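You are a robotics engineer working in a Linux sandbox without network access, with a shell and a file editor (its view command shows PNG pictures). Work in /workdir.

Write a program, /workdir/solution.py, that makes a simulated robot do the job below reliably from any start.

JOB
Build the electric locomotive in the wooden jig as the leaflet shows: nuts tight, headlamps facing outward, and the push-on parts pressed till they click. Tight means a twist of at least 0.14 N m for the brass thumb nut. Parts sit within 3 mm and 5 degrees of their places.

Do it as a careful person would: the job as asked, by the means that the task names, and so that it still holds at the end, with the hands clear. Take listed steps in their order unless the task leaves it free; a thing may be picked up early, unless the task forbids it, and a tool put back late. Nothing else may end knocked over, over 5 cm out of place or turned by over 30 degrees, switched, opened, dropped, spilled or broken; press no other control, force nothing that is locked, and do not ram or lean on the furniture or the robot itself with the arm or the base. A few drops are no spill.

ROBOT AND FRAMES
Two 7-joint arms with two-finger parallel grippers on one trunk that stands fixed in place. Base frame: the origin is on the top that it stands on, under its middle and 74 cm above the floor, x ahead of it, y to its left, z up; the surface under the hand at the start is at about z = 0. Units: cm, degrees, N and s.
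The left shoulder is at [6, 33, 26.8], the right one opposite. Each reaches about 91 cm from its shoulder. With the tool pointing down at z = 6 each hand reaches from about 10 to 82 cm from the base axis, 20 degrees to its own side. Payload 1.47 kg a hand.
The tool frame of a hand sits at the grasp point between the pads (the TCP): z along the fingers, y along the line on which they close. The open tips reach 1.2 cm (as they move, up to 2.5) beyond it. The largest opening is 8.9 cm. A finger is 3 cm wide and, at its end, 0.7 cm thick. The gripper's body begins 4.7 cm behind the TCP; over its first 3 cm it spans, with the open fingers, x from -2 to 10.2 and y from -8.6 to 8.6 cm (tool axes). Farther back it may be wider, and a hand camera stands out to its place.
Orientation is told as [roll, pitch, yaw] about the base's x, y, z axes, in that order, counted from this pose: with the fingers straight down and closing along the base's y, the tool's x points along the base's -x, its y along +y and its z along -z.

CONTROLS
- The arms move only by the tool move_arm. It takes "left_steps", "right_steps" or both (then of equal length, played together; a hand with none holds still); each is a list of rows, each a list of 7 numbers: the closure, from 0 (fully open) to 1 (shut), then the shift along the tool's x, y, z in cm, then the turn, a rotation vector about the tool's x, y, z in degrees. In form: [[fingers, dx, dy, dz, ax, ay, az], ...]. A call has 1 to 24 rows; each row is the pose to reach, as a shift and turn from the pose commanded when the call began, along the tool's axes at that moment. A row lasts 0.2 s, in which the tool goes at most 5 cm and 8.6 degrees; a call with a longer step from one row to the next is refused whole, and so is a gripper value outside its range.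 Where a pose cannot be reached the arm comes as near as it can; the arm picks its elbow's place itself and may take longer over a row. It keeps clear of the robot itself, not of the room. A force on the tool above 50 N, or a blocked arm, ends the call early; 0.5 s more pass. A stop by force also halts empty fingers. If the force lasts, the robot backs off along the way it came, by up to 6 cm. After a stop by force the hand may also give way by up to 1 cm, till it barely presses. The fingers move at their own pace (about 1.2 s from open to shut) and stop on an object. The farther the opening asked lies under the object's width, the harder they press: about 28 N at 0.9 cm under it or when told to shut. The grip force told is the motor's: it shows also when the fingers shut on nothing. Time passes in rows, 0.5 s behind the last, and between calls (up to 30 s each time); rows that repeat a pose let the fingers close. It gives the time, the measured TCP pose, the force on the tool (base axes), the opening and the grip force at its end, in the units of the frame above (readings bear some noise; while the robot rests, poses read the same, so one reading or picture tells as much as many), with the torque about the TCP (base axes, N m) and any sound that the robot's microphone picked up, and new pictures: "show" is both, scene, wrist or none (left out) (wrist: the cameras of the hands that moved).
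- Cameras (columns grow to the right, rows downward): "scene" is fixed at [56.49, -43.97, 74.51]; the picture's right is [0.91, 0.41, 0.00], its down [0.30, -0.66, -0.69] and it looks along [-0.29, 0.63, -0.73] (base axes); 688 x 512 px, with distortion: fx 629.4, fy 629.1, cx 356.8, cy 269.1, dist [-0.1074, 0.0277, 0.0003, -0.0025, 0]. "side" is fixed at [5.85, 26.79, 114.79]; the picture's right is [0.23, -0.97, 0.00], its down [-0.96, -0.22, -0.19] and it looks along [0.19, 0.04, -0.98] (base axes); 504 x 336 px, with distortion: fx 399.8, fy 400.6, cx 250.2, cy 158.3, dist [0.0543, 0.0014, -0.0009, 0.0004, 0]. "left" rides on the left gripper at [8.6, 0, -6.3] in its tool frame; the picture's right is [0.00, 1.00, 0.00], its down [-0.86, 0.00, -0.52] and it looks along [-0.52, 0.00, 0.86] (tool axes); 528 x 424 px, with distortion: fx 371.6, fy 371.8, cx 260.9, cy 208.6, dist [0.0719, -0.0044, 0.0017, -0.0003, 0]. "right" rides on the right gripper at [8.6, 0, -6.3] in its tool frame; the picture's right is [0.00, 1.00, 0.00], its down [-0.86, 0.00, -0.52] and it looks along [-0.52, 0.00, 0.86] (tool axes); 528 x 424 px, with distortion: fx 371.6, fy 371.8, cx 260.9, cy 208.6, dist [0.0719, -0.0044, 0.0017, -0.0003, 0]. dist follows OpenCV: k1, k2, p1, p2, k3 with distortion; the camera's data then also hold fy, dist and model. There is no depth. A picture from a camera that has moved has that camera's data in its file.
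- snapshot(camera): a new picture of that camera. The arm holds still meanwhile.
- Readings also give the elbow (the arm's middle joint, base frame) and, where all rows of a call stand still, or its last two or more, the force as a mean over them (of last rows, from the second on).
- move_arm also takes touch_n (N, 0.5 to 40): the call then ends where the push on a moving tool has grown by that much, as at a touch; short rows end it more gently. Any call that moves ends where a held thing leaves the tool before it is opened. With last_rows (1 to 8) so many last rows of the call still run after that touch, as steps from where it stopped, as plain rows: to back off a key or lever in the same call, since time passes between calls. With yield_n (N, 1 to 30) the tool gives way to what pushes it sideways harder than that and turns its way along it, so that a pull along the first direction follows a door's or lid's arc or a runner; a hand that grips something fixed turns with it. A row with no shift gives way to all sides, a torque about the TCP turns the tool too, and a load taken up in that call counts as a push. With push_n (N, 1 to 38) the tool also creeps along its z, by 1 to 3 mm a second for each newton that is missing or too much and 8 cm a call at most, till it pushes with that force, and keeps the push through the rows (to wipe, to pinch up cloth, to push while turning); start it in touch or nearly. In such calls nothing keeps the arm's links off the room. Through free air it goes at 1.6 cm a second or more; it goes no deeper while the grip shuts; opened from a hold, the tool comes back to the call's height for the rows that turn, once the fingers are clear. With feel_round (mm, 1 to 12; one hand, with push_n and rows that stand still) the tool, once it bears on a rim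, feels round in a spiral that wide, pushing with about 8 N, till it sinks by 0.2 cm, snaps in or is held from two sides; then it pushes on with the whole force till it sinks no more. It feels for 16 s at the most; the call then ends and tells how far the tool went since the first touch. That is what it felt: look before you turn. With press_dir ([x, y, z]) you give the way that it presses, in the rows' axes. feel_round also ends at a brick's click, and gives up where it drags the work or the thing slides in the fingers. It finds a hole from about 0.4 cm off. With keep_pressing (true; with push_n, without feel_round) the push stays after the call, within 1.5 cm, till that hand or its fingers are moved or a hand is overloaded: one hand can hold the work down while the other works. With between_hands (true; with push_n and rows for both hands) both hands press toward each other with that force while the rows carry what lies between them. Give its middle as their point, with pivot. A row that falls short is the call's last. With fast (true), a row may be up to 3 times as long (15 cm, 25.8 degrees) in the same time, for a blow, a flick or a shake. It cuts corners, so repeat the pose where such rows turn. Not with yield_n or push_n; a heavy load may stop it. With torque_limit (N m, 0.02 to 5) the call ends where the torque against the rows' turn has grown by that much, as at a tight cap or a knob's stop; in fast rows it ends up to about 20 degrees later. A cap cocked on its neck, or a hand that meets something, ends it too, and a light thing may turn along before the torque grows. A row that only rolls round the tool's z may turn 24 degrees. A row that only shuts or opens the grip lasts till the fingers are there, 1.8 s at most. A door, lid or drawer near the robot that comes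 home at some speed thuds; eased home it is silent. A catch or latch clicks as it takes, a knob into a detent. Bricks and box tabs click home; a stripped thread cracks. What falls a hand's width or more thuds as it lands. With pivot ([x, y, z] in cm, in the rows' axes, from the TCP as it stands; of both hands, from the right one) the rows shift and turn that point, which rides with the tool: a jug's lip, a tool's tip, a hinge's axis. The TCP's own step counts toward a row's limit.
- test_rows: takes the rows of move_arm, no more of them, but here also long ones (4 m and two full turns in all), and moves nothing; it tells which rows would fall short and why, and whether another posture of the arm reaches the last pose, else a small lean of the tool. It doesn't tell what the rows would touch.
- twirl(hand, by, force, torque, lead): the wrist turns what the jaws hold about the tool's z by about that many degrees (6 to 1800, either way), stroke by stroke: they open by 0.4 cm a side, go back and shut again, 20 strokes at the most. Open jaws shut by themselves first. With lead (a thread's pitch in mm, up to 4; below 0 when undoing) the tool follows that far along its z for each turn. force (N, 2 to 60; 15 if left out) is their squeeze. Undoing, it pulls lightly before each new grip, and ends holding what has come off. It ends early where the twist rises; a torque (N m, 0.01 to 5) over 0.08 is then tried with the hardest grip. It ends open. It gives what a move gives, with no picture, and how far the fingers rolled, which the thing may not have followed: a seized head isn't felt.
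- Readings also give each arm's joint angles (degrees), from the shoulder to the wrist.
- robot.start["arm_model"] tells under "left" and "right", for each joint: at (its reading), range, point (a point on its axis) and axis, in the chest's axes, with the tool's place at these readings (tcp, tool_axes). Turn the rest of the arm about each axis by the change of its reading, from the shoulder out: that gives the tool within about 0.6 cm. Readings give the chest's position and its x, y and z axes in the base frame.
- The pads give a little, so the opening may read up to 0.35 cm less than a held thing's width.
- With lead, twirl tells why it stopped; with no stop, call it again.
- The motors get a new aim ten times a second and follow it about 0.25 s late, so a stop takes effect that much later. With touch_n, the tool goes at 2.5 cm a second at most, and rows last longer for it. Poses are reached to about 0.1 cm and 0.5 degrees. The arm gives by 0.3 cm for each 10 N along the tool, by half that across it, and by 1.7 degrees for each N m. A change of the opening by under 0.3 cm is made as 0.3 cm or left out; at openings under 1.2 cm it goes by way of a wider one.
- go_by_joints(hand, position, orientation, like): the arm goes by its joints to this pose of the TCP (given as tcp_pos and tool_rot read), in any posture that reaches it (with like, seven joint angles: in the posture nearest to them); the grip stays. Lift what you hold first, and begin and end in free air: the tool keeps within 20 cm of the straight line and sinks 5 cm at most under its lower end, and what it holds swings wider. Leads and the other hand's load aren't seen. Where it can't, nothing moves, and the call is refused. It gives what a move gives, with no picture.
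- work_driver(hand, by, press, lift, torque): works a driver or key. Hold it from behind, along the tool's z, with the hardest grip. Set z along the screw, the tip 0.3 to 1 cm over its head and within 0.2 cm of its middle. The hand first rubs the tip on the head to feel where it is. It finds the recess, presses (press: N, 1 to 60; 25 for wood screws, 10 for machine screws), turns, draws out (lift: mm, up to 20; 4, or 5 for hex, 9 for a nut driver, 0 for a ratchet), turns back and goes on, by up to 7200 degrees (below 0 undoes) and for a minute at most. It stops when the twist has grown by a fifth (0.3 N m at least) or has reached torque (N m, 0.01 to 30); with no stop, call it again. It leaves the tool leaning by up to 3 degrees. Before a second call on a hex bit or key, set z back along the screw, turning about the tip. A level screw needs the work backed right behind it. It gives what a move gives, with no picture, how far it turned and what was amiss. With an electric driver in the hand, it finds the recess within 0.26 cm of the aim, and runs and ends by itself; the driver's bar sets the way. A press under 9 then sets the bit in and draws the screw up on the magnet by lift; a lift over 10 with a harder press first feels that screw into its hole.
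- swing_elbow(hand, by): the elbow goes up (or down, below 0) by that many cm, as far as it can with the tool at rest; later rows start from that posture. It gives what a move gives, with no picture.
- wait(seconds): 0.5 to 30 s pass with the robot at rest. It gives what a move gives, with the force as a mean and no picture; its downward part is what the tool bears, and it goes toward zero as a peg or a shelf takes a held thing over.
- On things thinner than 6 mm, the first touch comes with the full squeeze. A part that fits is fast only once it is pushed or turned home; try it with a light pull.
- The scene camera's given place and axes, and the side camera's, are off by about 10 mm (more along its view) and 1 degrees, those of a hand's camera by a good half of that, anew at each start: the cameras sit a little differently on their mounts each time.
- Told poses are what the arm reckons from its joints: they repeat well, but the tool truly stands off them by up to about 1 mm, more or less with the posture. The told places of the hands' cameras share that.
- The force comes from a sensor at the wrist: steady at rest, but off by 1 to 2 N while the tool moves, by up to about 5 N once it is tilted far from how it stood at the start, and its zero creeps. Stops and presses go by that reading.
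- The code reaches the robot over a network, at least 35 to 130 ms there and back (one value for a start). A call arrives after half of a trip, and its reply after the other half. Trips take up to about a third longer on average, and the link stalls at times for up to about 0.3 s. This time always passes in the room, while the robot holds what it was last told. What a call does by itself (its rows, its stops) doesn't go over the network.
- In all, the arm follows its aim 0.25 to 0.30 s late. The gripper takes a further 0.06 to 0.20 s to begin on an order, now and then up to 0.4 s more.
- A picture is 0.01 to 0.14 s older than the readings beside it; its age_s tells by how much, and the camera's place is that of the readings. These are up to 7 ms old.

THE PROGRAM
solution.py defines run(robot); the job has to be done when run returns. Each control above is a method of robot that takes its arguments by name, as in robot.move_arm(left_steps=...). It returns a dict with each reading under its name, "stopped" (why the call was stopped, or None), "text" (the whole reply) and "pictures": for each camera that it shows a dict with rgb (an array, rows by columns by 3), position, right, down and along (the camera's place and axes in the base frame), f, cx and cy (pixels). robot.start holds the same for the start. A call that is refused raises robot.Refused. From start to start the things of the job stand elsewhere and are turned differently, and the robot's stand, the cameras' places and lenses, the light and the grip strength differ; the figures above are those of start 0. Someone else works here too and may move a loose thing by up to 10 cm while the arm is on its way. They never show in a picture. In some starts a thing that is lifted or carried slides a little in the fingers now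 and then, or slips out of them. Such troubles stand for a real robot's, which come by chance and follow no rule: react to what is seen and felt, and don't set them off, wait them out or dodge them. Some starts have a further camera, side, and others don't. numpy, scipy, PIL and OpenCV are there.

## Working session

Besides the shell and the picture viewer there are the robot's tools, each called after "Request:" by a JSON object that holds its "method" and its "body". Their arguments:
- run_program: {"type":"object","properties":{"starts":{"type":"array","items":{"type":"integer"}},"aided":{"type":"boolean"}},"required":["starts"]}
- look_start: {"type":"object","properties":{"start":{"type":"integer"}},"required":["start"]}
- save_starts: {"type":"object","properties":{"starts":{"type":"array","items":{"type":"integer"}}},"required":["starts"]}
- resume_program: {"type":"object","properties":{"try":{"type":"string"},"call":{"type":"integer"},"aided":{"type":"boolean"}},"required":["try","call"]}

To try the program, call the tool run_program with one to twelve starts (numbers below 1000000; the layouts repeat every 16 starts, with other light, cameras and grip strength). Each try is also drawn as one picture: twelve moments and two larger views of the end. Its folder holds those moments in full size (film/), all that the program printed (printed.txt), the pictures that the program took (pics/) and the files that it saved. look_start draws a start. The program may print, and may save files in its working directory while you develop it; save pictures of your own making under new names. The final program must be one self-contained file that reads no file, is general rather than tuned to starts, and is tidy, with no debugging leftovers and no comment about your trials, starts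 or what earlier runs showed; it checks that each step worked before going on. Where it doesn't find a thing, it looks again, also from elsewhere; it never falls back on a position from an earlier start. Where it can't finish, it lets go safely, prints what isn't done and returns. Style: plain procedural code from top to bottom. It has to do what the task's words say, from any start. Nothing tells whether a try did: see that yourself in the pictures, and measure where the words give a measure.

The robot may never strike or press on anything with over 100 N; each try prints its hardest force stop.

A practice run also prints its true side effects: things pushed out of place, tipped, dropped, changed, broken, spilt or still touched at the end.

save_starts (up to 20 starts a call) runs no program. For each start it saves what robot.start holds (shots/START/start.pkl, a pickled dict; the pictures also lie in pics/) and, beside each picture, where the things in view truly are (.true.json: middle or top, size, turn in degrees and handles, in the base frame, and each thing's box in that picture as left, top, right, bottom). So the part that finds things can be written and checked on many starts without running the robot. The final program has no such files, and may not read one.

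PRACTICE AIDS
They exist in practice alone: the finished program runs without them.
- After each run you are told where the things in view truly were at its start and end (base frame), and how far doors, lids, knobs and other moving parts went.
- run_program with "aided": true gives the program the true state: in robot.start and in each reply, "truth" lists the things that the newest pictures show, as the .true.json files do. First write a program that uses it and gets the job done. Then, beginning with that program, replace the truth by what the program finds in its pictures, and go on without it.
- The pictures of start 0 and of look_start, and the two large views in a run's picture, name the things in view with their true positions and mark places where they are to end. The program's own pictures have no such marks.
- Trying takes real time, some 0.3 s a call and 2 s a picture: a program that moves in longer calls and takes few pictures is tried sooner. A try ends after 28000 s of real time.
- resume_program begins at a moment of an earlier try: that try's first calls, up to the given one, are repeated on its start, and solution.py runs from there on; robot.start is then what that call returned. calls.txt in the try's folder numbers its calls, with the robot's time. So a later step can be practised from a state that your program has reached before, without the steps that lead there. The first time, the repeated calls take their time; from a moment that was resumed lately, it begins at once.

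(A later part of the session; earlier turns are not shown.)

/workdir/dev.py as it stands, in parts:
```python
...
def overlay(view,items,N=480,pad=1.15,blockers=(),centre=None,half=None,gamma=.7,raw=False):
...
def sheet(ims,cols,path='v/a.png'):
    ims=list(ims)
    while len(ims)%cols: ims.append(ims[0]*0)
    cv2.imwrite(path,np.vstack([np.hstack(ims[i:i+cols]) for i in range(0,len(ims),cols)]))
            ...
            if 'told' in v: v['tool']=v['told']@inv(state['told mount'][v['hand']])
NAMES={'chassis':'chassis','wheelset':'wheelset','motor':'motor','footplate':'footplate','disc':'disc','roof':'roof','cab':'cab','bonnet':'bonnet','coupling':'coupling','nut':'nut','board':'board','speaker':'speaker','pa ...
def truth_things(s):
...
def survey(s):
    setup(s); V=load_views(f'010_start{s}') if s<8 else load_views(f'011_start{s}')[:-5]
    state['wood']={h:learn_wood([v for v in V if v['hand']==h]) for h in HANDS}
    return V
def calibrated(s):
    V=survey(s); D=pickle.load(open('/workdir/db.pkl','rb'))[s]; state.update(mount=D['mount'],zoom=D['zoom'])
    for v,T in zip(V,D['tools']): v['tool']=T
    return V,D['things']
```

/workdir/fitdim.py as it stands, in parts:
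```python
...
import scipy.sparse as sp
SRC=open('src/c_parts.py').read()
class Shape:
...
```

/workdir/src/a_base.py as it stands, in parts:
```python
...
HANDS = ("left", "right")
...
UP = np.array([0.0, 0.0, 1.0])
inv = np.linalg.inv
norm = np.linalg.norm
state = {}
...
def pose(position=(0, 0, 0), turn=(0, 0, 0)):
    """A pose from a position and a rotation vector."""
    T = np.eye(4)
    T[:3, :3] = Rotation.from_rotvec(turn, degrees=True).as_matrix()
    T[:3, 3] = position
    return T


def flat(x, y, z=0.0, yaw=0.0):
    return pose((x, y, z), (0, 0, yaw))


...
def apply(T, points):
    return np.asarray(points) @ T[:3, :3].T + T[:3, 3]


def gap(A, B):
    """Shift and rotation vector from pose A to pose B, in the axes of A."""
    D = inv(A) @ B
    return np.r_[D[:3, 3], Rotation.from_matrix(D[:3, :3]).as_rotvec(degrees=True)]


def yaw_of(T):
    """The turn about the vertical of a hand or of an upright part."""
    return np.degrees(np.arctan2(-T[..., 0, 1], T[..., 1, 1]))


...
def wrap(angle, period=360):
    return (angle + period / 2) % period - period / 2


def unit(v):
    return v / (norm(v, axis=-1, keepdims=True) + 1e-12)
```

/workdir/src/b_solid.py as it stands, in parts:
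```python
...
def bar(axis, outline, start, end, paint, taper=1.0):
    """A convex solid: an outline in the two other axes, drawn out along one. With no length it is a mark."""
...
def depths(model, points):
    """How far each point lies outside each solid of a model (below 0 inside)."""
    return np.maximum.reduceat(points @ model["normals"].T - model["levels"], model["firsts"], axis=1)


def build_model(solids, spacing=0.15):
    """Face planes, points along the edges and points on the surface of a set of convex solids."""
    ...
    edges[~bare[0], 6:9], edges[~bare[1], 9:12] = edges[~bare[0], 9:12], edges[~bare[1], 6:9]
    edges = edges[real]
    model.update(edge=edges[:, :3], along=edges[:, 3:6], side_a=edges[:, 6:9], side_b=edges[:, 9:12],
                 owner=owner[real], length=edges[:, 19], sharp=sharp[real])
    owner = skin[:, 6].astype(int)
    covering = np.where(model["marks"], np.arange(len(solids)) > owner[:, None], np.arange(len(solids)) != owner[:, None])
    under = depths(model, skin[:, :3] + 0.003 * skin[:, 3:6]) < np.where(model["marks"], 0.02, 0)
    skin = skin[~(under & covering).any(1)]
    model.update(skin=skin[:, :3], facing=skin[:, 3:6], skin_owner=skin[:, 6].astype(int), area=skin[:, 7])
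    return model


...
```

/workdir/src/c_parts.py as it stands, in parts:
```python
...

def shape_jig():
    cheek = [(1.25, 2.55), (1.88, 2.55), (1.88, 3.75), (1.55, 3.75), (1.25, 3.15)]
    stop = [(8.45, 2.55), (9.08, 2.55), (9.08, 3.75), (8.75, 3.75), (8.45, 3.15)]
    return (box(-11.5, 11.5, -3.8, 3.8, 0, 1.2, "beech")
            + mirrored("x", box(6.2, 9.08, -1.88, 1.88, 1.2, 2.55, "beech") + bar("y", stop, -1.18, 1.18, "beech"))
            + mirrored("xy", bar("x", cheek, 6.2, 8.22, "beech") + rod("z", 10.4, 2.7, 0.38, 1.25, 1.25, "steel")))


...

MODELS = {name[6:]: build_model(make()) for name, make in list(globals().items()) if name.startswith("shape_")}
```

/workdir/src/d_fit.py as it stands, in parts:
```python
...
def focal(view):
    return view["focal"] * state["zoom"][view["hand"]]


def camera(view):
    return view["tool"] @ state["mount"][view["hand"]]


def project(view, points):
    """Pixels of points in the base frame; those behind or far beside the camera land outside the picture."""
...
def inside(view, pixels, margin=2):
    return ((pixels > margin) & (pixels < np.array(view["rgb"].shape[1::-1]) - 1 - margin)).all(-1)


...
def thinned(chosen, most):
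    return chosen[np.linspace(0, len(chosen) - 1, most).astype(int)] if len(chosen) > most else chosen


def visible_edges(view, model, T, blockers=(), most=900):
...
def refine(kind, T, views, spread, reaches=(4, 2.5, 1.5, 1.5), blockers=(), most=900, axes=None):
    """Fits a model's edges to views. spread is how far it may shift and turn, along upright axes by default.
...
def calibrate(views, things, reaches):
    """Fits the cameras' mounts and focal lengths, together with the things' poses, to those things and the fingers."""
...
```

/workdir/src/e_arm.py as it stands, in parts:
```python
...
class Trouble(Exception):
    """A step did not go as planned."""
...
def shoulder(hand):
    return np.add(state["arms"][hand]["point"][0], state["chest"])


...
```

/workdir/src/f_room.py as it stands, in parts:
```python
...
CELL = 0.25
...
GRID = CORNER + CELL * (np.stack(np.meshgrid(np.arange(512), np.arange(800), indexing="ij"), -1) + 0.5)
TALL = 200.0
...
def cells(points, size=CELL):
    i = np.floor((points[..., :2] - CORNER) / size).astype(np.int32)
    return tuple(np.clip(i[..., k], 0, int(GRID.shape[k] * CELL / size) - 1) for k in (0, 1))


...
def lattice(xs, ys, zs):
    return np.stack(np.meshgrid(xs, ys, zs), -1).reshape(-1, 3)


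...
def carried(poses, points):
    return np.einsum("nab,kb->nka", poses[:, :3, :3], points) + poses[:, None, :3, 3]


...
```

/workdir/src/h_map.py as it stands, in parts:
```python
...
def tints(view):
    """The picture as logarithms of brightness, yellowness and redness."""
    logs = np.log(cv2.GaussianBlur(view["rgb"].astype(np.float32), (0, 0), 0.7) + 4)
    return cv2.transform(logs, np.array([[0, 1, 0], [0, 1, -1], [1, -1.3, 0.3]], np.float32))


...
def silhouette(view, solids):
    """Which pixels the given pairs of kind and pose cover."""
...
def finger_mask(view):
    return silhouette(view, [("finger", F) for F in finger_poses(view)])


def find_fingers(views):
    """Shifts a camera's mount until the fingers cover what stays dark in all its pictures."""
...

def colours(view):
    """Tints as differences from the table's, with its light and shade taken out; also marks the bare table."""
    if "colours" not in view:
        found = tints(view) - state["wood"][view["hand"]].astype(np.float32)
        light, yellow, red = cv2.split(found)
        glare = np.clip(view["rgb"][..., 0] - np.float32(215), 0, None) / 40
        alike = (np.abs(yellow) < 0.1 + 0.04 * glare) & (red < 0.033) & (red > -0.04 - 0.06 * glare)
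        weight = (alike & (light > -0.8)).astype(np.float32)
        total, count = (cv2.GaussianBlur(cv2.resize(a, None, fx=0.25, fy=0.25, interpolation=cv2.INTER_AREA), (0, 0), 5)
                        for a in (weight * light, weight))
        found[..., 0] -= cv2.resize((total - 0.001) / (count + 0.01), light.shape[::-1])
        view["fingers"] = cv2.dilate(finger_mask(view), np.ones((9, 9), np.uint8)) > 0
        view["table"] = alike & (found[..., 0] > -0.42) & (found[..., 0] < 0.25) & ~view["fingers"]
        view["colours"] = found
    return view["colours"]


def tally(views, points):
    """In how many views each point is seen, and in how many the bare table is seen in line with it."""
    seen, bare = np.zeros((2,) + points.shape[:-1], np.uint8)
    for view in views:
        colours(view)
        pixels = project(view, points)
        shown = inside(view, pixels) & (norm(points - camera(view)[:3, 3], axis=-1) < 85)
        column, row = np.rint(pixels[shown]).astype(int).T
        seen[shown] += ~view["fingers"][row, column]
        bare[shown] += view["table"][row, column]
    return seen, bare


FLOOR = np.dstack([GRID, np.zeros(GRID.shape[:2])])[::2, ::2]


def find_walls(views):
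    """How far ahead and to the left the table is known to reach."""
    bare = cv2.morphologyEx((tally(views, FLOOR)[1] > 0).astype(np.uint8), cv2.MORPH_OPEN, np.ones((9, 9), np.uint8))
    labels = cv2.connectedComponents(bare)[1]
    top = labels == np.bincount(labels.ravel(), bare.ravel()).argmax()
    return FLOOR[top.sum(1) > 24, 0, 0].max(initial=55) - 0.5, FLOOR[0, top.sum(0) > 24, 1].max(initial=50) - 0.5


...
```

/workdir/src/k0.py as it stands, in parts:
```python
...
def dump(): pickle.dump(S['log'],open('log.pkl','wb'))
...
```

View /workdir/v/a.png

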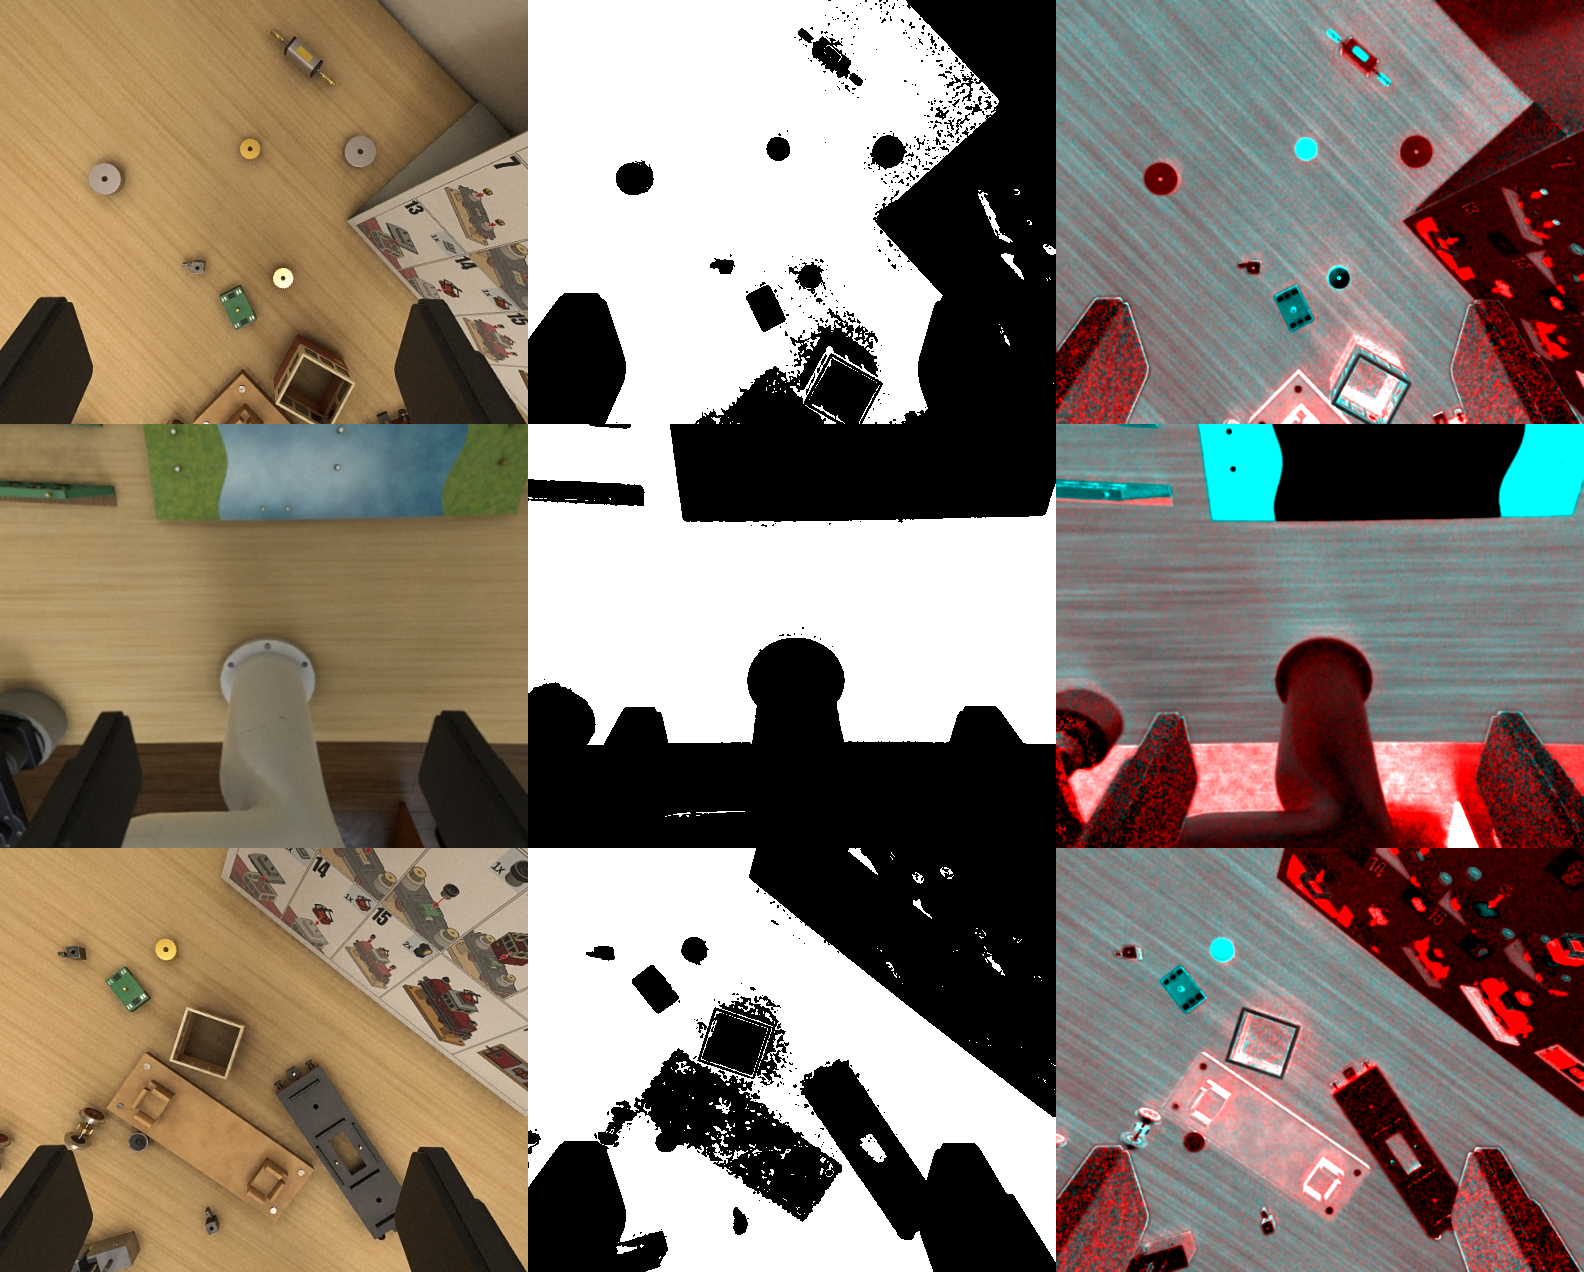

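```bash
cd /workdir && python - <<'E'
s=open('src/h_map.py').read()
a=s.index('def colours')
s=s[:a]+'''def colours(view):
    """Tints as differences from the table's, with its light and shade taken out; also marks the bare table."""
    if "colours" not in view:
        found = tints(view) - state["wood"][view["hand"]].astype(np.float32)
        light, yellow, red = cv2.split(found)
        glare = np.clip(view["rgb"][..., 0] - np.float32(215), 0, None) / 40
        alike = (yellow > -0.1 - 0.04 * glare) & (yellow < 0.17) & (red < 0.1) & (red > -0.045 - 0.06 * glare)
        alike &= cv2.morphologyEx(light, cv2.MORPH_GRADIENT, np.ones((5, 5), np.uint8)) < 0.3
        weight = (alike & (light > -0.9)).astype(np.float32)
        total, count = (cv2.GaussianBlur(cv2.resize(a, None, fx=0.25, fy=0.25, interpolation=cv2.INTER_AREA), (0, 0), 5)
                        for a in (weight * light, weight))
        found[..., 0] -= cv2.resize((total - 0.001) / (count + 0.01), light.shape[::-1])
        found[view["rgb"][..., 1] > 246, 1:] = np.nan
        view["fingers"] = view["covered"] = cv2.dilate(finger_mask(view), np.ones((7, 7), np.uint8)) > 0
        bare = alike & (found[..., 0] > -0.45) & (found[..., 0] < 0.25) & ~view["fingers"]
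        view["bare"] = cv2.medianBlur(bare.astype(np.uint8), 3) > 0
        view["colours"] = found
    return view["colours"]


def fits(found, limits):
    """Whether colours lie within a paint's limits. Glare has no tint and is judged by its brightness."""
    return ~((found < limits[..., 0::2]) | (found > limits[..., 1::2])).any(-1)


def lookup(view, points):
    """Which points a view shows, and their rows and columns."""
    pixels = project(view, points)
    column, row = (np.rint(pixels[..., k]).astype(np.int32).clip(0, view["rgb"].shape[1 - k] - 1) for k in (0, 1))
    return inside(view, pixels) & ~view["fingers"][row, column], (row, column)


def tally(views, points, mask="bare"):
    """In how many views each point is seen, and in how many of them it lies within a mask."""
    seen, within = np.zeros((2,) + points.shape[:-1], np.uint8)
    for view in views:
        colours(view)
        shown, pixels = lookup(view, points)
        shown &= norm(points - camera(view)[:3, 3], axis=-1) < 85
        seen += shown
        within += shown & view[mask][pixels]
    return seen, within


FLOOR = np.dstack([GRID, np.zeros(GRID.shape[:2])])[::2, ::2]


def largest_patch(mask):
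    mask = cv2.morphologyEx(mask.astype(np.uint8), cv2.MORPH_OPEN, np.ones((7, 7), np.uint8))
    labels = cv2.connectedComponents(mask)[1]
    return (labels == np.bincount(labels.ravel(), mask.ravel()).argmax()) & (mask > 0)


def find_walls(views):
    """How far ahead and to the left the table is known to reach."""
    top = largest_patch(tally(views, FLOOR)[1] > 0)
    return FLOOR[top.sum(1) > 24, 0, 0].max(initial=55) - 0.5, FLOOR[0, top.sum(0) > 24, 1].max(initial=50) - 0.5


def fixtures(far, left):
    """A height map of the walls and of the robot's post."""
    return np.float32(TALL) * ((GRID[..., 0] > far) | (GRID[..., 1] > left) | (norm(GRID, axis=-1) < 5.5))
'''
open('src/h_map.py','w').write(s)
s=open('src/c_parts.py').read()
s=s.replace('''def shape_jig''','''def shape_leaflet():
    return bar("y", [(0, 0), (18.3, 0), (18.3, 23.4)], -21.0, 21.0, "paper")


def shape_jig''')
s=s[:s.index('MODELS = ')]+'''# Lowest and highest brightness, yellowness and redness of each paint, against the table's wood.
PAINTS = dict(black=(-9, -0.25, -0.5, 0.25, -0.13, 0.1), iron=(-1.6, 0.15, -0.5, 0.15, -0.13, 0.06),
              grey=(-1.1, 9, -0.5, -0.06, -0.13, 0.05), steel=(-1.0, 9, -0.5, 0.15, -0.11, 0.07),
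              brass=(-0.8, 9, 0.08, 9, -0.3, 0.06), red=(-9, 0.3, -9, 9, 0.1, 9), green=(-9, 0.3, -9, 9, -9, -0.15),
              cream=(-1.2, 9, -0.22, 0.15, -0.1, 0.15), dark=(-9, -0.1, -9, 9, -9, 9),
              beech=(-0.8, 0.4, -0.1, 0.25, 0.028, 0.2), paper=(-1.0, 9, -0.5, -0.08, -0.12, 0.06))
MODELS = {name[6:]: build_model(make(), 0.5 if name == "shape_leaflet" else 0.15)
          for name, make in list(globals().items()) if name.startswith("shape_")}
'''
for a,b in dict(nickel='steel',lead='grey',silver='grey',yellow='brass',hole='dark',glass='dark',grille='dark',orange='red',copper='red').items(): s=s.replace(f'"{a}"',f'"{b}"')
open('src/c_parts.py','w').write(s)
s=open('src/b_solid.py').read()
s=s.replace('''    model.update(skin=skin[:, :3], facing=skin[:, 3:6], skin_owner=skin[:, 6].astype(int), area=skin[:, 7])
''','''    model.update(skin=skin[:, :3], facing=skin[:, 3:6], skin_owner=skin[:, 6].astype(int), area=skin[:, 7])
    model["limits"] = np.float32([PAINTS[paint] for paint in model["paints"]])[model["skin_owner"]]
''')
open('src/b_solid.py','w').write(s)
E
cat > src/i_find.py <<'E'


# ---------------------------------------------------------------- finding the parts

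KIT = dict(chassis=1, wheelset=2, motor=1, footplate=1, disc=2, nut=2, board=1, speaker=1, cab=1, bonnet=2,
           coupling=2, roof=1, pantograph=1, lamp=2)
ROUND = ("disc", "nut", "speaker")
ONE_WAY = ("bonnet", "coupling", "lamp")
UPRIGHT, ON_A_SIDE = [(0, 0, 0)], [(90, 0, 0), (-90, 0, 0)]
ON_THE_TABLE = (1, 1, 0.03, 0.1, 0.1, 15)


def middle(kind, T):
    return apply(T, (MODELS[kind]["low"] + MODELS[kind]["high"]) / 2)


def extent(kind):
    return MODELS[kind]["high"] - MODELS[kind]["low"]


def resting(kind, turn):
    """The pose of a part that is turned over and lies on the table with its middle at the origin."""
    T = pose(turn=turn)
    return flat(*-middle(kind, T)[:2], -apply(T, np.vstack(MODELS[kind]["corners"]))[:, 2].min()) @ T


def placements(places, yaws, rest):
    poses = np.repeat([[flat(0, 0, 0, yaw) @ rest for yaw in yaws]], len(places), 0)
    poses[:, :, :2, 3] += np.array(places)[:, None, :2]
    return poses.reshape(-1, 4, 4)


def likeness(kind, poses, views, most):
    """For each pose: the share of a part's surface that shows its paint, less the share that shows the bare table."""
    model = MODELS[kind]
    area = np.cumsum(model["area"] * (model["facing"] @ poses[0][2, :3] > -0.5))
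    i = np.searchsorted(area, (np.arange(most) + 0.5) / most * area[-1])
    points = carried(poses, model["skin"][i])
    total, weight, possible = 0, 1e-9, 0
    for view in views:
        found = colours(view)
        rays = unit(np.einsum("na,nab->nb", camera(view)[:3, 3] - points.mean(1), poses[:, :3, :3]))
        facing = np.clip(rays @ model["facing"][i].T, 0, None)
        shown, pixels = lookup(view, points)
        shown &= ~view["covered"][pixels]
        total += (facing * shown * (fits(found[pixels], model["limits"][i]) * 1.0 - view["bare"][pixels])).sum(1)
        weight += (facing * shown).sum(1)
        possible += facing.sum(1)
    return total / (0.75 * weight + 0.25 * possible)


def climb(kind, T, views, steps, most=150):
    """Shifts and turns a part on the table, in ever smaller steps, to where the colours agree best."""
    for step in steps:
        here = middle(kind, T) * [1, 1, 0]
        turn = 0 if kind in ROUND else np.degrees(2 * step / extent(kind).max())
        poses = placements(here + lattice([0, -step, step], [0, -step, step], [0]), {0, -turn, turn}, pose(-here) @ T)
        merits = likeness(kind, poses, views, most)
        T = poses[merits.argmax()]
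    return T, merits.max()


def pixels_per_cm(view, point):
    return focal(view)[0] / norm(point - camera(view)[:3, 3])


def standing_free(kind, T, views):
    """The share of a band round a part's outline that shows the table or other known things."""
    free = []
    for view in views:
        scale = pixels_per_cm(view, T[:3, 3])
        distance = cv2.distanceTransform(1 - silhouette(view, [(kind, T)]), cv2.DIST_L2, 3)
        free += [(view["bare"] | view["covered"])[(distance > 3.5 + 0.1 * scale) & (distance < 4.5 + 0.5 * scale)]]
    return np.concatenate(free + [[0]]).mean()


def judged(kind, T, views):
    """A guess, fitted to the edges and given a merit."""
    scale = max(pixels_per_cm(view, T[:3, 3]) for view in views)
    T, match, _ = refine(kind, T, views, ON_THE_TABLE, (1.5 + 0.15 * scale, 2, 1.5), most=350)
    colour = max(0, likeness(kind, T[None], views, 300)[0])
    return dict(kind=kind, pose=T, merit=match * colour * (0.3 + 0.7 * standing_free(kind, T, views)))


def best_views(views, points):
    """The three views that show most of some points, from near and from above."""
    merits = []
    for view in views:
        colours(view)
        shown, pixels = lookup(view, points)
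        ray = camera(view)[:3, 3] - points.mean(0)
        merits.append(np.mean(shown & ~view["covered"][pixels]) ** 2 * ray[2] / norm(ray) ** 2)
    return [views[k] for k in np.argsort(merits)[:-4:-1] if merits[k] > 0.45 * max(merits)]


def cover(views, solids):
    """Marks the pixels that known things account for."""
    for view in views:
        colours(view)
        shown = [(kind, T) for kind, T in solids if inside(view, project(view, apply(T, MODELS[kind]["edge"]))).any()]
        view["covered"] = view["fingers"] | (cv2.dilate(silhouette(view, shown), np.ones((7, 7), np.uint8)) > 0)


def patches(views, where):
    """Groups of cells at which something stands that no known thing accounts for."""
    points = np.c_[GRID[where], np.full(where.sum(), 0.9)]
    seen, bare = tally(views, points)
    solid = np.zeros(where.shape, np.uint8)
    solid[where] = (bare == 0) & (seen > tally(views, points, "covered")[1])
    solid = cv2.morphologyEx(solid, cv2.MORPH_OPEN, np.ones((2, 2), np.uint8), anchor=(0, 0))
    count, labels = cv2.connectedComponents(cv2.dilate(solid, np.ones((3, 3), np.uint8)))
    cells_, labels = GRID[solid > 0], labels[solid > 0]
    return [np.insert(cells_[labels == k], 2, 0.9, 1) for k in range(1, count) if (labels == k).sum() * CELL ** 2 > 0.6]


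def guesses(patch, views, kinds, turns):
    """What a patch could be: each kind of part that suits its size and colours, in its likeliest pose."""
    views, area = best_views(views, patch), len(patch) * CELL ** 2
    if not views:
        return []
    centre, found = patch.mean(0), []
    for kind in kinds:
        for turn in turns(kind):
            rest = resting(kind, turn)
            size = np.abs(rest[:3, :3]) @ extent(kind)
            if 0.3 * size[0] * size[1] < area < 2.2 * (size[0] + 0.5 * size[2] + 1) * (size[1] + 0.5 * size[2] + 1):
                places = np.vstack([centre, thinned(patch, 14), (thinned(patch, 9) + centre) / 2])
                period = 360 if kind in ONE_WAY or any(turn) else 1 if kind in ROUND else 180
                poses = placements(places, np.arange(0, period, 10 if size.max() > 8 else 20), rest)
                merits = likeness(kind, poses, views, 40)
                if merits.max() > 0.25:
                    steps = np.array([2, 2, 1, 1, 0.5, 0.5]) * (0.12 + 0.02 * size.max())
                    found.append((kind, *climb(kind, poses[merits.argmax()], views, steps)))
    return [judged(kind, T, views) for kind, T, merit in found if merit > 0.35]


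def solids_of(things):
    return [(thing["kind"], thing["pose"]) for thing in things]


def overlap(a, b):
    reach = min(extent(a["kind"]).min(), extent(b["kind"]).min()) / 4
    return any(depths(MODELS[p["kind"]], apply(inv(p["pose"]) @ q["pose"], thinned(MODELS[q["kind"]]["skin"], 200))).min() < -0.2
               or norm(middle(p["kind"], p["pose"]) - middle(q["kind"], q["pose"])) < 4 * reach for p, q in ((a, b), (b, a)))


def missing():
    return [kind for kind, count in KIT.items() if sum(thing["kind"] == kind for thing in state["things"]) < count]


def recognise(views, where, turns):
    """Adds the missing parts that the views show to the known things, the plainest first."""
    tried = {}
    for floor in (0.3, 0.2, 0.12):
        cover(views, solids_of(state["things"]) + [("leaflet", state["leaflet"])])
        found = []
        for patch in patches(views, where) if missing() else []:
            key = (len(patch), *patch.mean(0).round(1))
            if key not in tried:
                tried[key] = guesses(patch, views, missing(), turns)
            found += tried[key]
        for guess in sorted(found, key=lambda guess: -guess["merit"]):
            if guess["merit"] > floor and guess["kind"] in missing() and not any(overlap(guess, t) for t in state["things"]):
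                state["things"].append(guess)


def as_laid_out(kind):
    return UPRIGHT + ON_A_SIDE * (kind == "lamp")


def find_jig(views):
    for view in views:
        view["beech"] = fits(colours(view), np.array(PAINTS["beech"]))
    seen, beech = tally(views, FLOOR + 1.2 * UP, "beech")
    share = cv2.blur(np.float32(beech / np.maximum(seen, 1)), (5, 5))
    patch = FLOOR[largest_patch((share > 0.5) & (FLOOR[..., 0] > 8))]
    if len(patch) < 100:
        raise Trouble("the jig is not in sight")
    views = best_views(views, patch)
    poses = placements(np.vstack([patch.mean(0), thinned(patch, 60)]), range(0, 180, 6), np.eye(4))
    T = climb("jig", poses[likeness("jig", poses, views, 100).argmax()], views, (1, 1, 0.5, 0.5, 0.25, 0.25), 400)[0]
    T, match, _ = refine("jig", T, views, ON_THE_TABLE, (6, 4, 2.5, 1.5))
    return dict(kind="jig", pose=T, merit=match)


def find_leaflet(views, far, left):
    poses = placements(lattice(far - np.array([19, 21, 23]), np.arange(-60, left - 19, 2.0), [0]), [0], np.eye(4))
    T = climb("leaflet", poses[likeness("leaflet", poses, views, 200).argmax()], views, (1, 1, 0.5, 0.5), 600)[0]
    return refine("leaflet", T, views, (3, 3, 0.1, 0.1, 0.1, 3), (10, 6, 3, 2))[0]
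E
cat > t.py <<'E'
exec(open('dev.py').read())
ims=[]
for s in range(16):
    V=survey(s); t=time.time()
    for h in HANDS: find_fingers([v for v in V if v['hand']==h][:5])
    calibrate(V,[],(4,3,2,1.5))
    w=find_walls(V); j=find_jig(V); L=find_leaflet(V,*w); m=refine('leaflet',L,V,(3,3,.1,.1,.1,3),(2,2))[1]
    print(s,np.array(w),j['pose'][:2,3],round(yaw_of(j['pose']),1),round(j['merit'],2),L[:2,3],round(yaw_of(L),1),round(m,2),round(time.time()-t))
    if s<8: ims.append(overlay(max(V,key=lambda v:len(visible_edges(v,MODELS['leaflet'],L))),[('leaflet',L)],centre=(264,212),half=264,N=400))
sheet(ims,4)
E
python t.py
```

```text
0 [73.62 96.12] [31.97 31.98] 90.0 0.71 [51.91 27.35] 0.1 0.3 2
1 [64.12 61.62] [21.97 -2.88] 90.3 0.46 [44.57 -2.84] 0.1 0.43 2
2 [73.62 96.62] [32.03 32.15] 90.0 0.77 [52.61 31.6 ] 2.5 0.58 2
3 [73.62 61.12] [32.43 -3.03] 90.0 0.5 [54.83 -5.37] -0.1 0.39 2
4 [73.62 56.12] [32.15 -7.74] 90.0 0.5 [53.31 -3.32] 0.8 0.59 1
5 [68.62 71.12] [26.89  7.27] 89.9 0.47 [49.19 14.2 ] 8.1 0.25 2
6 [73.62 66.62] [32.14  2.04] 88.6 0.45 [53.59 -3.27] 3.6 0.21 2
7 [73.62 56.12] [32.15 -8.08] 90.0 0.63 [54.21 -0.14] 5.7 0.19 2
8 [73.12 66.12] [32.22  1.84] 89.8 0.55 [53.53  0.82] 2.1 0.17 2
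9 [ 73.62 103.12] [32.06 51.9 ] 89.9 0.61 [55.03 46.17] -2.0 0.67 2
10 [69.12 81.62] [27.01 17.03] 90.0 0.64 [49.72 17.09] 0.2 0.58 2
11 [73.62 66.12] [31.89  2.13] 90.0 0.66 [52.67  4.93] -4.9 0.6 1
12 [73.62 76.62] [32.03 12.05] 90.0 0.66 [54.53 13.92] 0.2 0.64 1
13 [74.12 61.62] [32.16 -2.67] 90.2 0.62 [54.93 -2.78] 0.2 0.51 1
14 [73.62 71.62] [32.06  7.27] 90.0 0.5 [54.79  6.92] 0.6 0.54 2
15 [73.62 61.12] [31.94 -3.03] 90.1 0.64 [54.64 -2.93] 0.1 0.63 1
```

View /workdir/v/a.png

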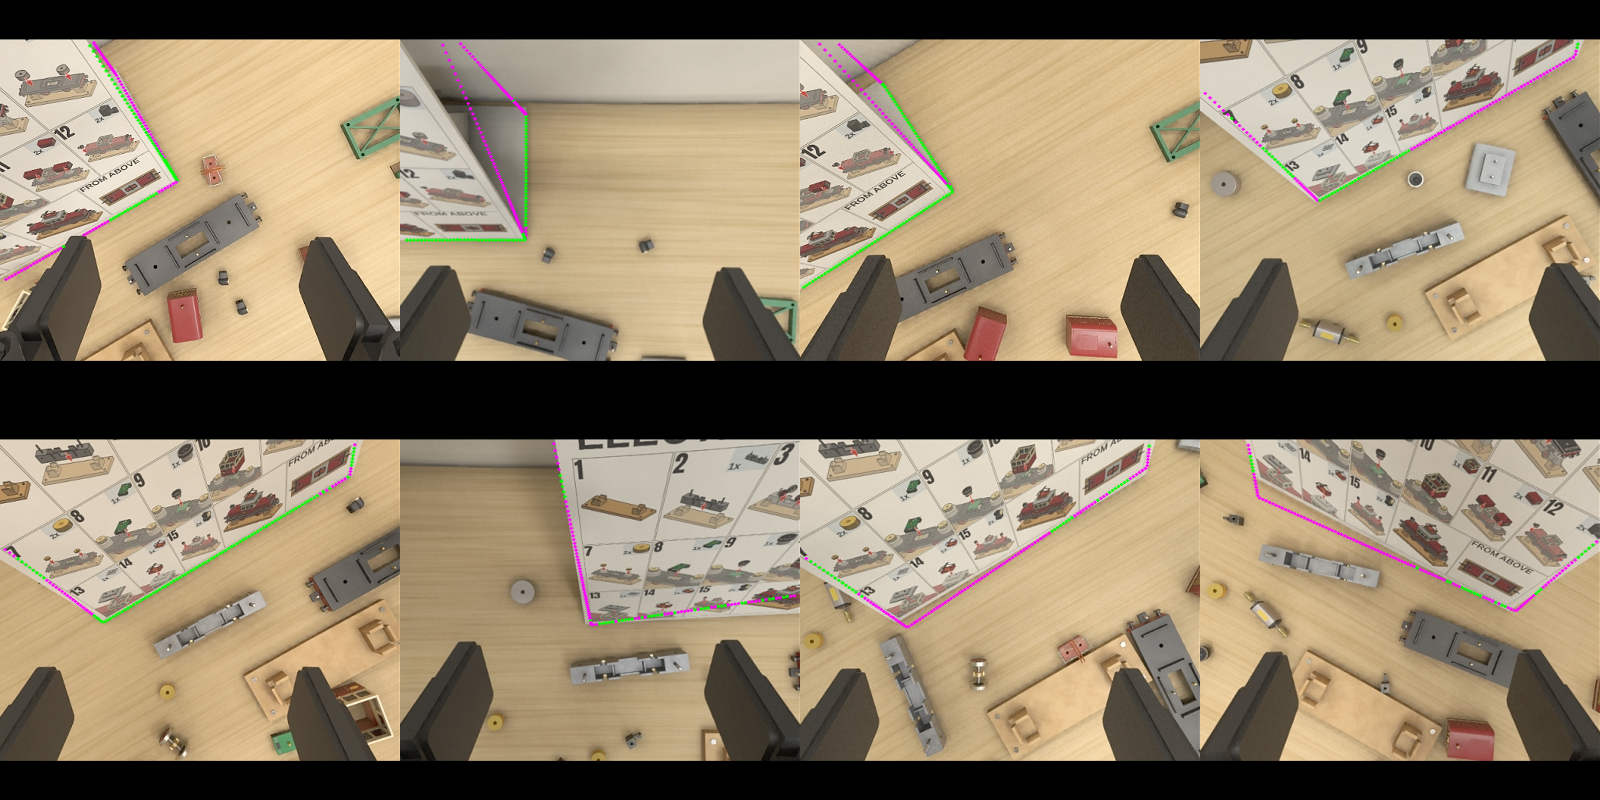

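```bash
cd /workdir && python - <<'E'
s=open('src/i_find.py').read()
s=s[:s.index('def find_leaflet')]+'''def find_leaflet(views, far, left):
    """Finds the stand by its paper, then fits its foot to where the bare table ends."""
    poses = placements(lattice(far - np.array([19, 21, 23]), np.arange(-60, left - 19, 2.0), [0]), [0], np.eye(4))
    T = poses[likeness("leaflet", poses, views, 200).argmax()]
    bare = tally(views, FLOOR)[1] > 0
    band = lattice(np.arange(-3.25, 12, 0.5), np.arange(-24.25, 24.5, 0.5), [0])
    outside = np.where((band[:, 0] < -0.3) | (np.abs(band[:, 1]) > 21.3), 1, -1)
    for step in (2, 1, 1, 0.5, 0.5, 0.25):
        poses = np.array([T @ flat(x, y, 0, 2 * turn) for x, y, turn in lattice(*[(0, -step, step)] * 3)])
        T = poses[((bare[cells(carried(poses, band), 2 * CELL)] - 0.5) @ outside).argmax()]
    return T
'''
open('src/i_find.py','w').write(s)
E
cat > t.py <<'E'
exec(open('dev.py').read())
ims=[]
for s in range(16):
    V,th=calibrated(s); t=time.time()
    w=find_walls(V); L=find_leaflet(V,*w); r=[]
    for a in range(44,80,2):
        c,n=29.7*np.cos(np.radians(a)),29.7*np.sin(np.radians(a))
        MODELS['x']=build_model(bar("y", [(0, 0), (c, n),(c+.1,n-.1)], -21.0, 21.0, "paper"),.5)
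        T,m,_=refine('x',L,V,(.3,.3,.1,.1,.1,.3),(4,2,2)); r.append((round(m,2),a,*gap(L,T).round(2).tolist()))
    print(s,L[:2,3],round(yaw_of(L),1),sorted(r)[-2:],round(time.time()-t))
    if s<8: ims.append(overlay(V[2] if s%2 else V[-2],[('leaflet',L)],centre=(264,212),half=264,N=400))
sheet(ims,4)
E
python t.py
```

```text
0 [52.61 27.5 ] -1.5 [(np.float64(0.56), 60, -0.04, -0.04, 0.49, 0.18, -0.06, 0.51), (np.float64(0.58), 62, -0.0, -0.07, 0.16, 0.14, -0.01, 0.35)] 2
1 [45.07 -2.27] -0.5 [(np.float64(0.4), 58, -0.29, -0.24, 0.13, -0.07, 0.05, -0.03), (np.float64(0.43), 62, -0.25, -0.19, 0.36, -0.01, 0.28, -0.13)] 2
2 [53.12 32.05] 3.0 [(np.float64(0.46), 62, -0.1, -0.33, 0.04, 0.27, 0.06, -0.1), (np.float64(0.51), 60, -0.06, -0.28, 0.36, 0.1, 0.05, -0.19)] 2
3 [55.3  -5.07] -0.5 [(np.float64(0.53), 62, 0.01, -0.0, 0.08, 0.09, -0.02, 0.21), (np.float64(0.57), 60, -0.0, 0.03, 0.12, 0.01, 0.02, 0.14)] 2
4 [53.81 -3.07] 1.0 [(np.float64(0.46), 62, -0.1, -0.19, 0.06, 0.14, 0.04, -0.05), (np.float64(0.48), 60, -0.09, -0.04, -0.01, 0.03, 0.01, -0.01)] 2
5 [48.05 15.03] 2.5 [(np.float64(0.48), 62, 0.01, -0.13, 0.3, -0.05, -0.0, 0.15), (np.float64(0.52), 64, 0.05, -0.12, 0.16, -0.06, 0.02, 0.05)] 2
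6 [54.61 -2.52] -0.0 [(np.float64(0.51), 60, -0.12, 0.0, 0.12, -0.24, -0.04, -0.85), (np.float64(0.53), 62, -0.12, -0.04, 0.11, 0.04, 0.03, -0.66)] 2
7 [55.36  1.49] 2.0 [(np.float64(0.57), 60, 0.09, -0.0, 0.06, 0.06, 0.02, 0.21), (np.float64(0.58), 58, 0.07, 0.02, 0.2, -0.05, -0.04, 0.14)] 1
8 [55.12  2.  ] -3.0 [(np.float64(0.65), 62, -0.01, -0.13, 0.1, -0.17, -0.0, 0.45), (np.float64(0.67), 60, -0.08, -0.12, 0.55, -0.1, -0.12, 0.42)] 1
9 [55.37 45.94] -2.0 [(np.float64(0.58), 60, 0.03, -0.07, -0.31, -0.01, -0.01, -0.19), (np.float64(0.6), 62, 0.09, -0.02, -0.38, -0.17, 0.01, 0.11)] 1
10 [50.3  17.43] -0.5 [(np.float64(0.49), 64, 0.0, -0.34, 0.17, -0.08, 0.02, -0.07), (np.float64(0.51), 62, -0.05, -0.34, 0.33, -0.06, -0.01, 0.11)] 1
11 [53.32  5.23] -4.5 [(np.float64(0.48), 62, -0.03, -0.28, 0.18, -0.1, -0.01, -0.17), (np.float64(0.51), 60, -0.02, 0.11, 0.07, 0.04, -0.02, -0.16)] 1
12 [55.12 14.  ] -0.0 [(np.float64(0.49), 62, -0.04, -0.18, 0.03, -0.01, 0.01, 0.28), (np.float64(0.49), 64, -0.05, -0.19, 0.09, 0.06, -0.0, 0.32)] 1
13 [55.55 -2.57] -0.0 [(np.float64(0.56), 58, -0.22, 0.03, 0.14, -0.03, -0.02, 0.41), (np.float64(0.63), 60, -0.19, -0.01, -0.01, 0.14, 0.02, 0.46)] 1
14 [55.55  7.43] -0.0 [(np.float64(0.5), 58, -0.27, 0.08, 0.21, 0.0, -0.02, 0.17), (np.float64(0.5), 60, -0.22, 0.08, -0.13, 0.01, 0.06, 0.35)] 1
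15 [55.3 -2.7] 1.0 [(np.float64(0.43), 62, -0.06, -0.1, 0.07, 0.14, 0.0, -0.64), (np.float64(0.49), 60, -0.05, 0.04, 0.02, 0.07, 0.02, -0.59)] 1
```

View /workdir/v/a.png

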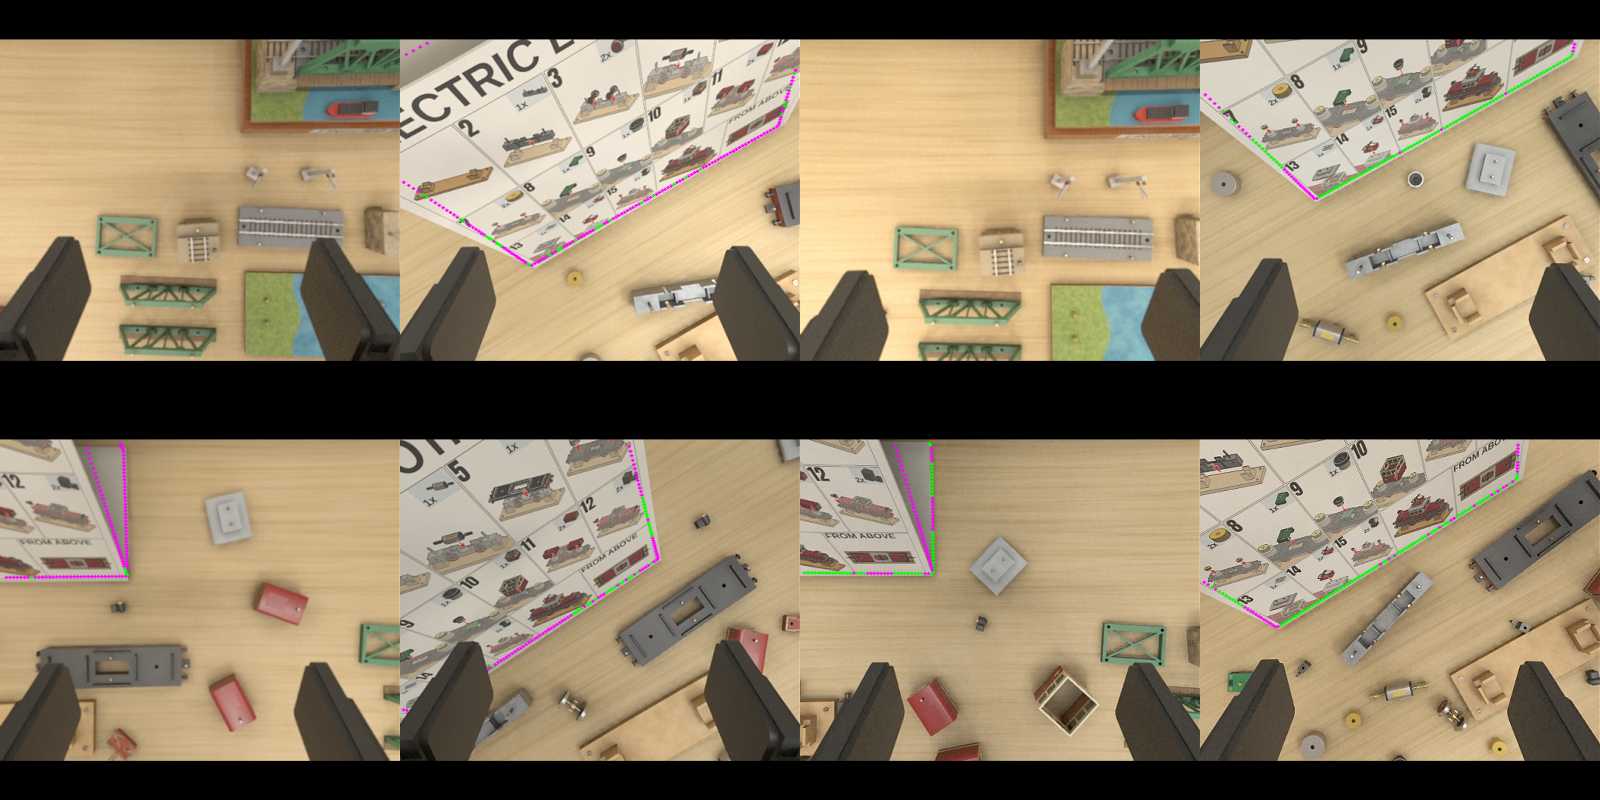

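```bash
cd /workdir && sed -i 's/return bar("y", \[(0, 0), (18.3, 0), (18.3, 23.4)\]/return bar("y", [(0, 0), (18.3, 0), (18.3, 26.3), (14.0, 26.3)]/' src/c_parts.py && cat > t.py <<'E'
exec(open('dev.py').read())
out={}
for s in map(int,sys.argv[2:]):
    V=survey(s); t=time.process_time()
    for h in HANDS: find_fingers([v for v in V if v['hand']==h][:5])
    calibrate(V,[],(4,3,2,1.5))
    w=find_walls(V); state['things']=[find_jig(V)]; calibrate(V,state['things'],(5,3,2)); state['leaflet']=find_leaflet(V,*w)
    where=(fixtures(*w)==0)&(GRID[...,0]>-8)&(np.minimum(*[norm(GRID-shoulder(h)[:2],axis=-1) for h in HANDS])>7)&(np.minimum(*[norm(GRID-shoulder(h)[:2],axis=-1) for h in HANDS])<82)
    t1=time.process_time()
    recognise(V,where,as_laid_out); t2=time.process_time()
    bad=[]
    for a in truth_things(s):
        c=[(norm(b['pose'][:2,3]-a['pose'][:2,3]),b) for b in state['things'] if b['kind']==a['kind']]
        if not c: bad.append((a['kind'],'none')); continue
        d,b=min(c,key=lambda x:x[0]); e=0 if a['kind'] in ROUND else wrap(yaw_of(b['pose'])-yaw_of(a['pose']),360 if a['kind'] in ONE_WAY else 180)
        if d>.5 or abs(e)>10: bad.append((a['kind'],round(float(d),1),int(e)))
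    print(s,'missing',missing(),'bad',bad,'low',[(b['kind'],round(float(b['merit']),2)) for b in sorted(state['things'],key=lambda b:b['merit'])[:4]],round(t1-t),round(t2-t1),flush=True)
    out[s]=dict(mount=dict(state['mount']),zoom=dict(state['zoom']),things=state['things'],tools=[v['tool'] for v in V],leaflet=state['leaflet'],walls=w)
pickle.dump(out,open(sys.argv[1],'wb'))
E
export OMP_NUM_THREADS=1 OPENBLAS_NUM_THREADS=1; python t.py r0.pkl 0 1 2 3 4 5 6 7 > o0 2>&1 & python t.py r1.pkl 8 9 10 11 12 13 14 15 > o1 2>&1; wait; cat o0 o1
```

```text
0 missing [] bad [('cab', 0.3, -89), ('bonnet', 0.1, 179)] low [('cab', 0.4), ('pantograph', 0.45), ('wheelset', 0.48), ('wheelset', 0.52)] 3 10
1 missing ['chassis'] bad [('chassis', 'none'), ('bonnet', 0.1, -179), ('coupling', 27.0, 39)] low [('coupling', 0.27), ('pantograph', 0.38), ('motor', 0.4), ('jig', 0.46)] 2 8
2 missing [] bad [('cab', 0.3, 89), ('bonnet', 0.1, -179), ('coupling', 0.8, -162)] low [('pantograph', 0.14), ('lamp', 0.35), ('coupling', 0.39), ('cab', 0.44)] 2 10
3 missing [] bad [('cab', 0.4, -84), ('bonnet', 0.5, 179)] low [('wheelset', 0.26), ('wheelset', 0.3), ('cab', 0.32), ('chassis', 0.4)] 1 11
4 missing ['cab'] bad [('wheelset', 0.1, -10), ('cab', 'none'), ('bonnet', 0.1, -179), ('bonnet', 0.1, 179)] low [('wheelset', 0.25), ('pantograph', 0.31), ('footplate', 0.35), ('wheelset', 0.44)] 2 12
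5 missing [] bad [] low [('nut', 0.36), ('nut', 0.36), ('wheelset', 0.39), ('wheelset', 0.39)] 3 7
6 missing [] bad [('chassis', 0.6, 0), ('cab', 0.5, 88)] low [('cab', 0.28), ('wheelset', 0.31), ('nut', 0.35), ('board', 0.35)] 2 6
7 missing [] bad [('coupling', 0.8, 165)] low [('pantograph', 0.18), ('coupling', 0.38), ('board', 0.46), ('wheelset', 0.49)] 1 7
8 missing ['cab'] bad [('cab', 'none'), ('coupling', 0.8, 155)] low [('coupling', 0.32), ('pantograph', 0.45), ('footplate', 0.46), ('lamp', 0.48)] 2 8
9 missing [] bad [('chassis', 1.9, 0), ('bonnet', 0.1, 179)] low [('chassis', 0.2), ('wheelset', 0.43), ('lamp', 0.45), ('lamp', 0.48)] 3 14
10 missing [] bad [('bonnet', 0.2, -179)] low [('wheelset', 0.27), ('nut', 0.35), ('disc', 0.35), ('board', 0.36)] 2 9
11 missing [] bad [] low [('pantograph', 0.4), ('motor', 0.41), ('wheelset', 0.44), ('wheelset', 0.45)] 2 7
12 missing [] bad [('chassis', 18.0, -41), ('wheelset', 0.3, 12), ('cab', 0.1, 86), ('bonnet', 0.2, 179)] low [('wheelset', 0.16), ('chassis', 0.16), ('motor', 0.28), ('cab', 0.31)] 2 8
13 missing [] bad [('cab', 0.1, 89), ('bonnet', 0.1, -179)] low [('pantograph', 0.28), ('wheelset', 0.41), ('cab', 0.42), ('lamp', 0.44)] 1 7
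14 missing [] bad [('bonnet', 0.0, -179), ('coupling', 0.7, 146)] low [('pantograph', 0.14), ('coupling', 0.28), ('wheelset', 0.35), ('nut', 0.35)] 2 8
15 missing [] bad [('bonnet', 0.0, -179)] low [('pantograph', 0.34), ('wheelset', 0.41), ('board', 0.47), ('wheelset', 0.48)] 2 7
```

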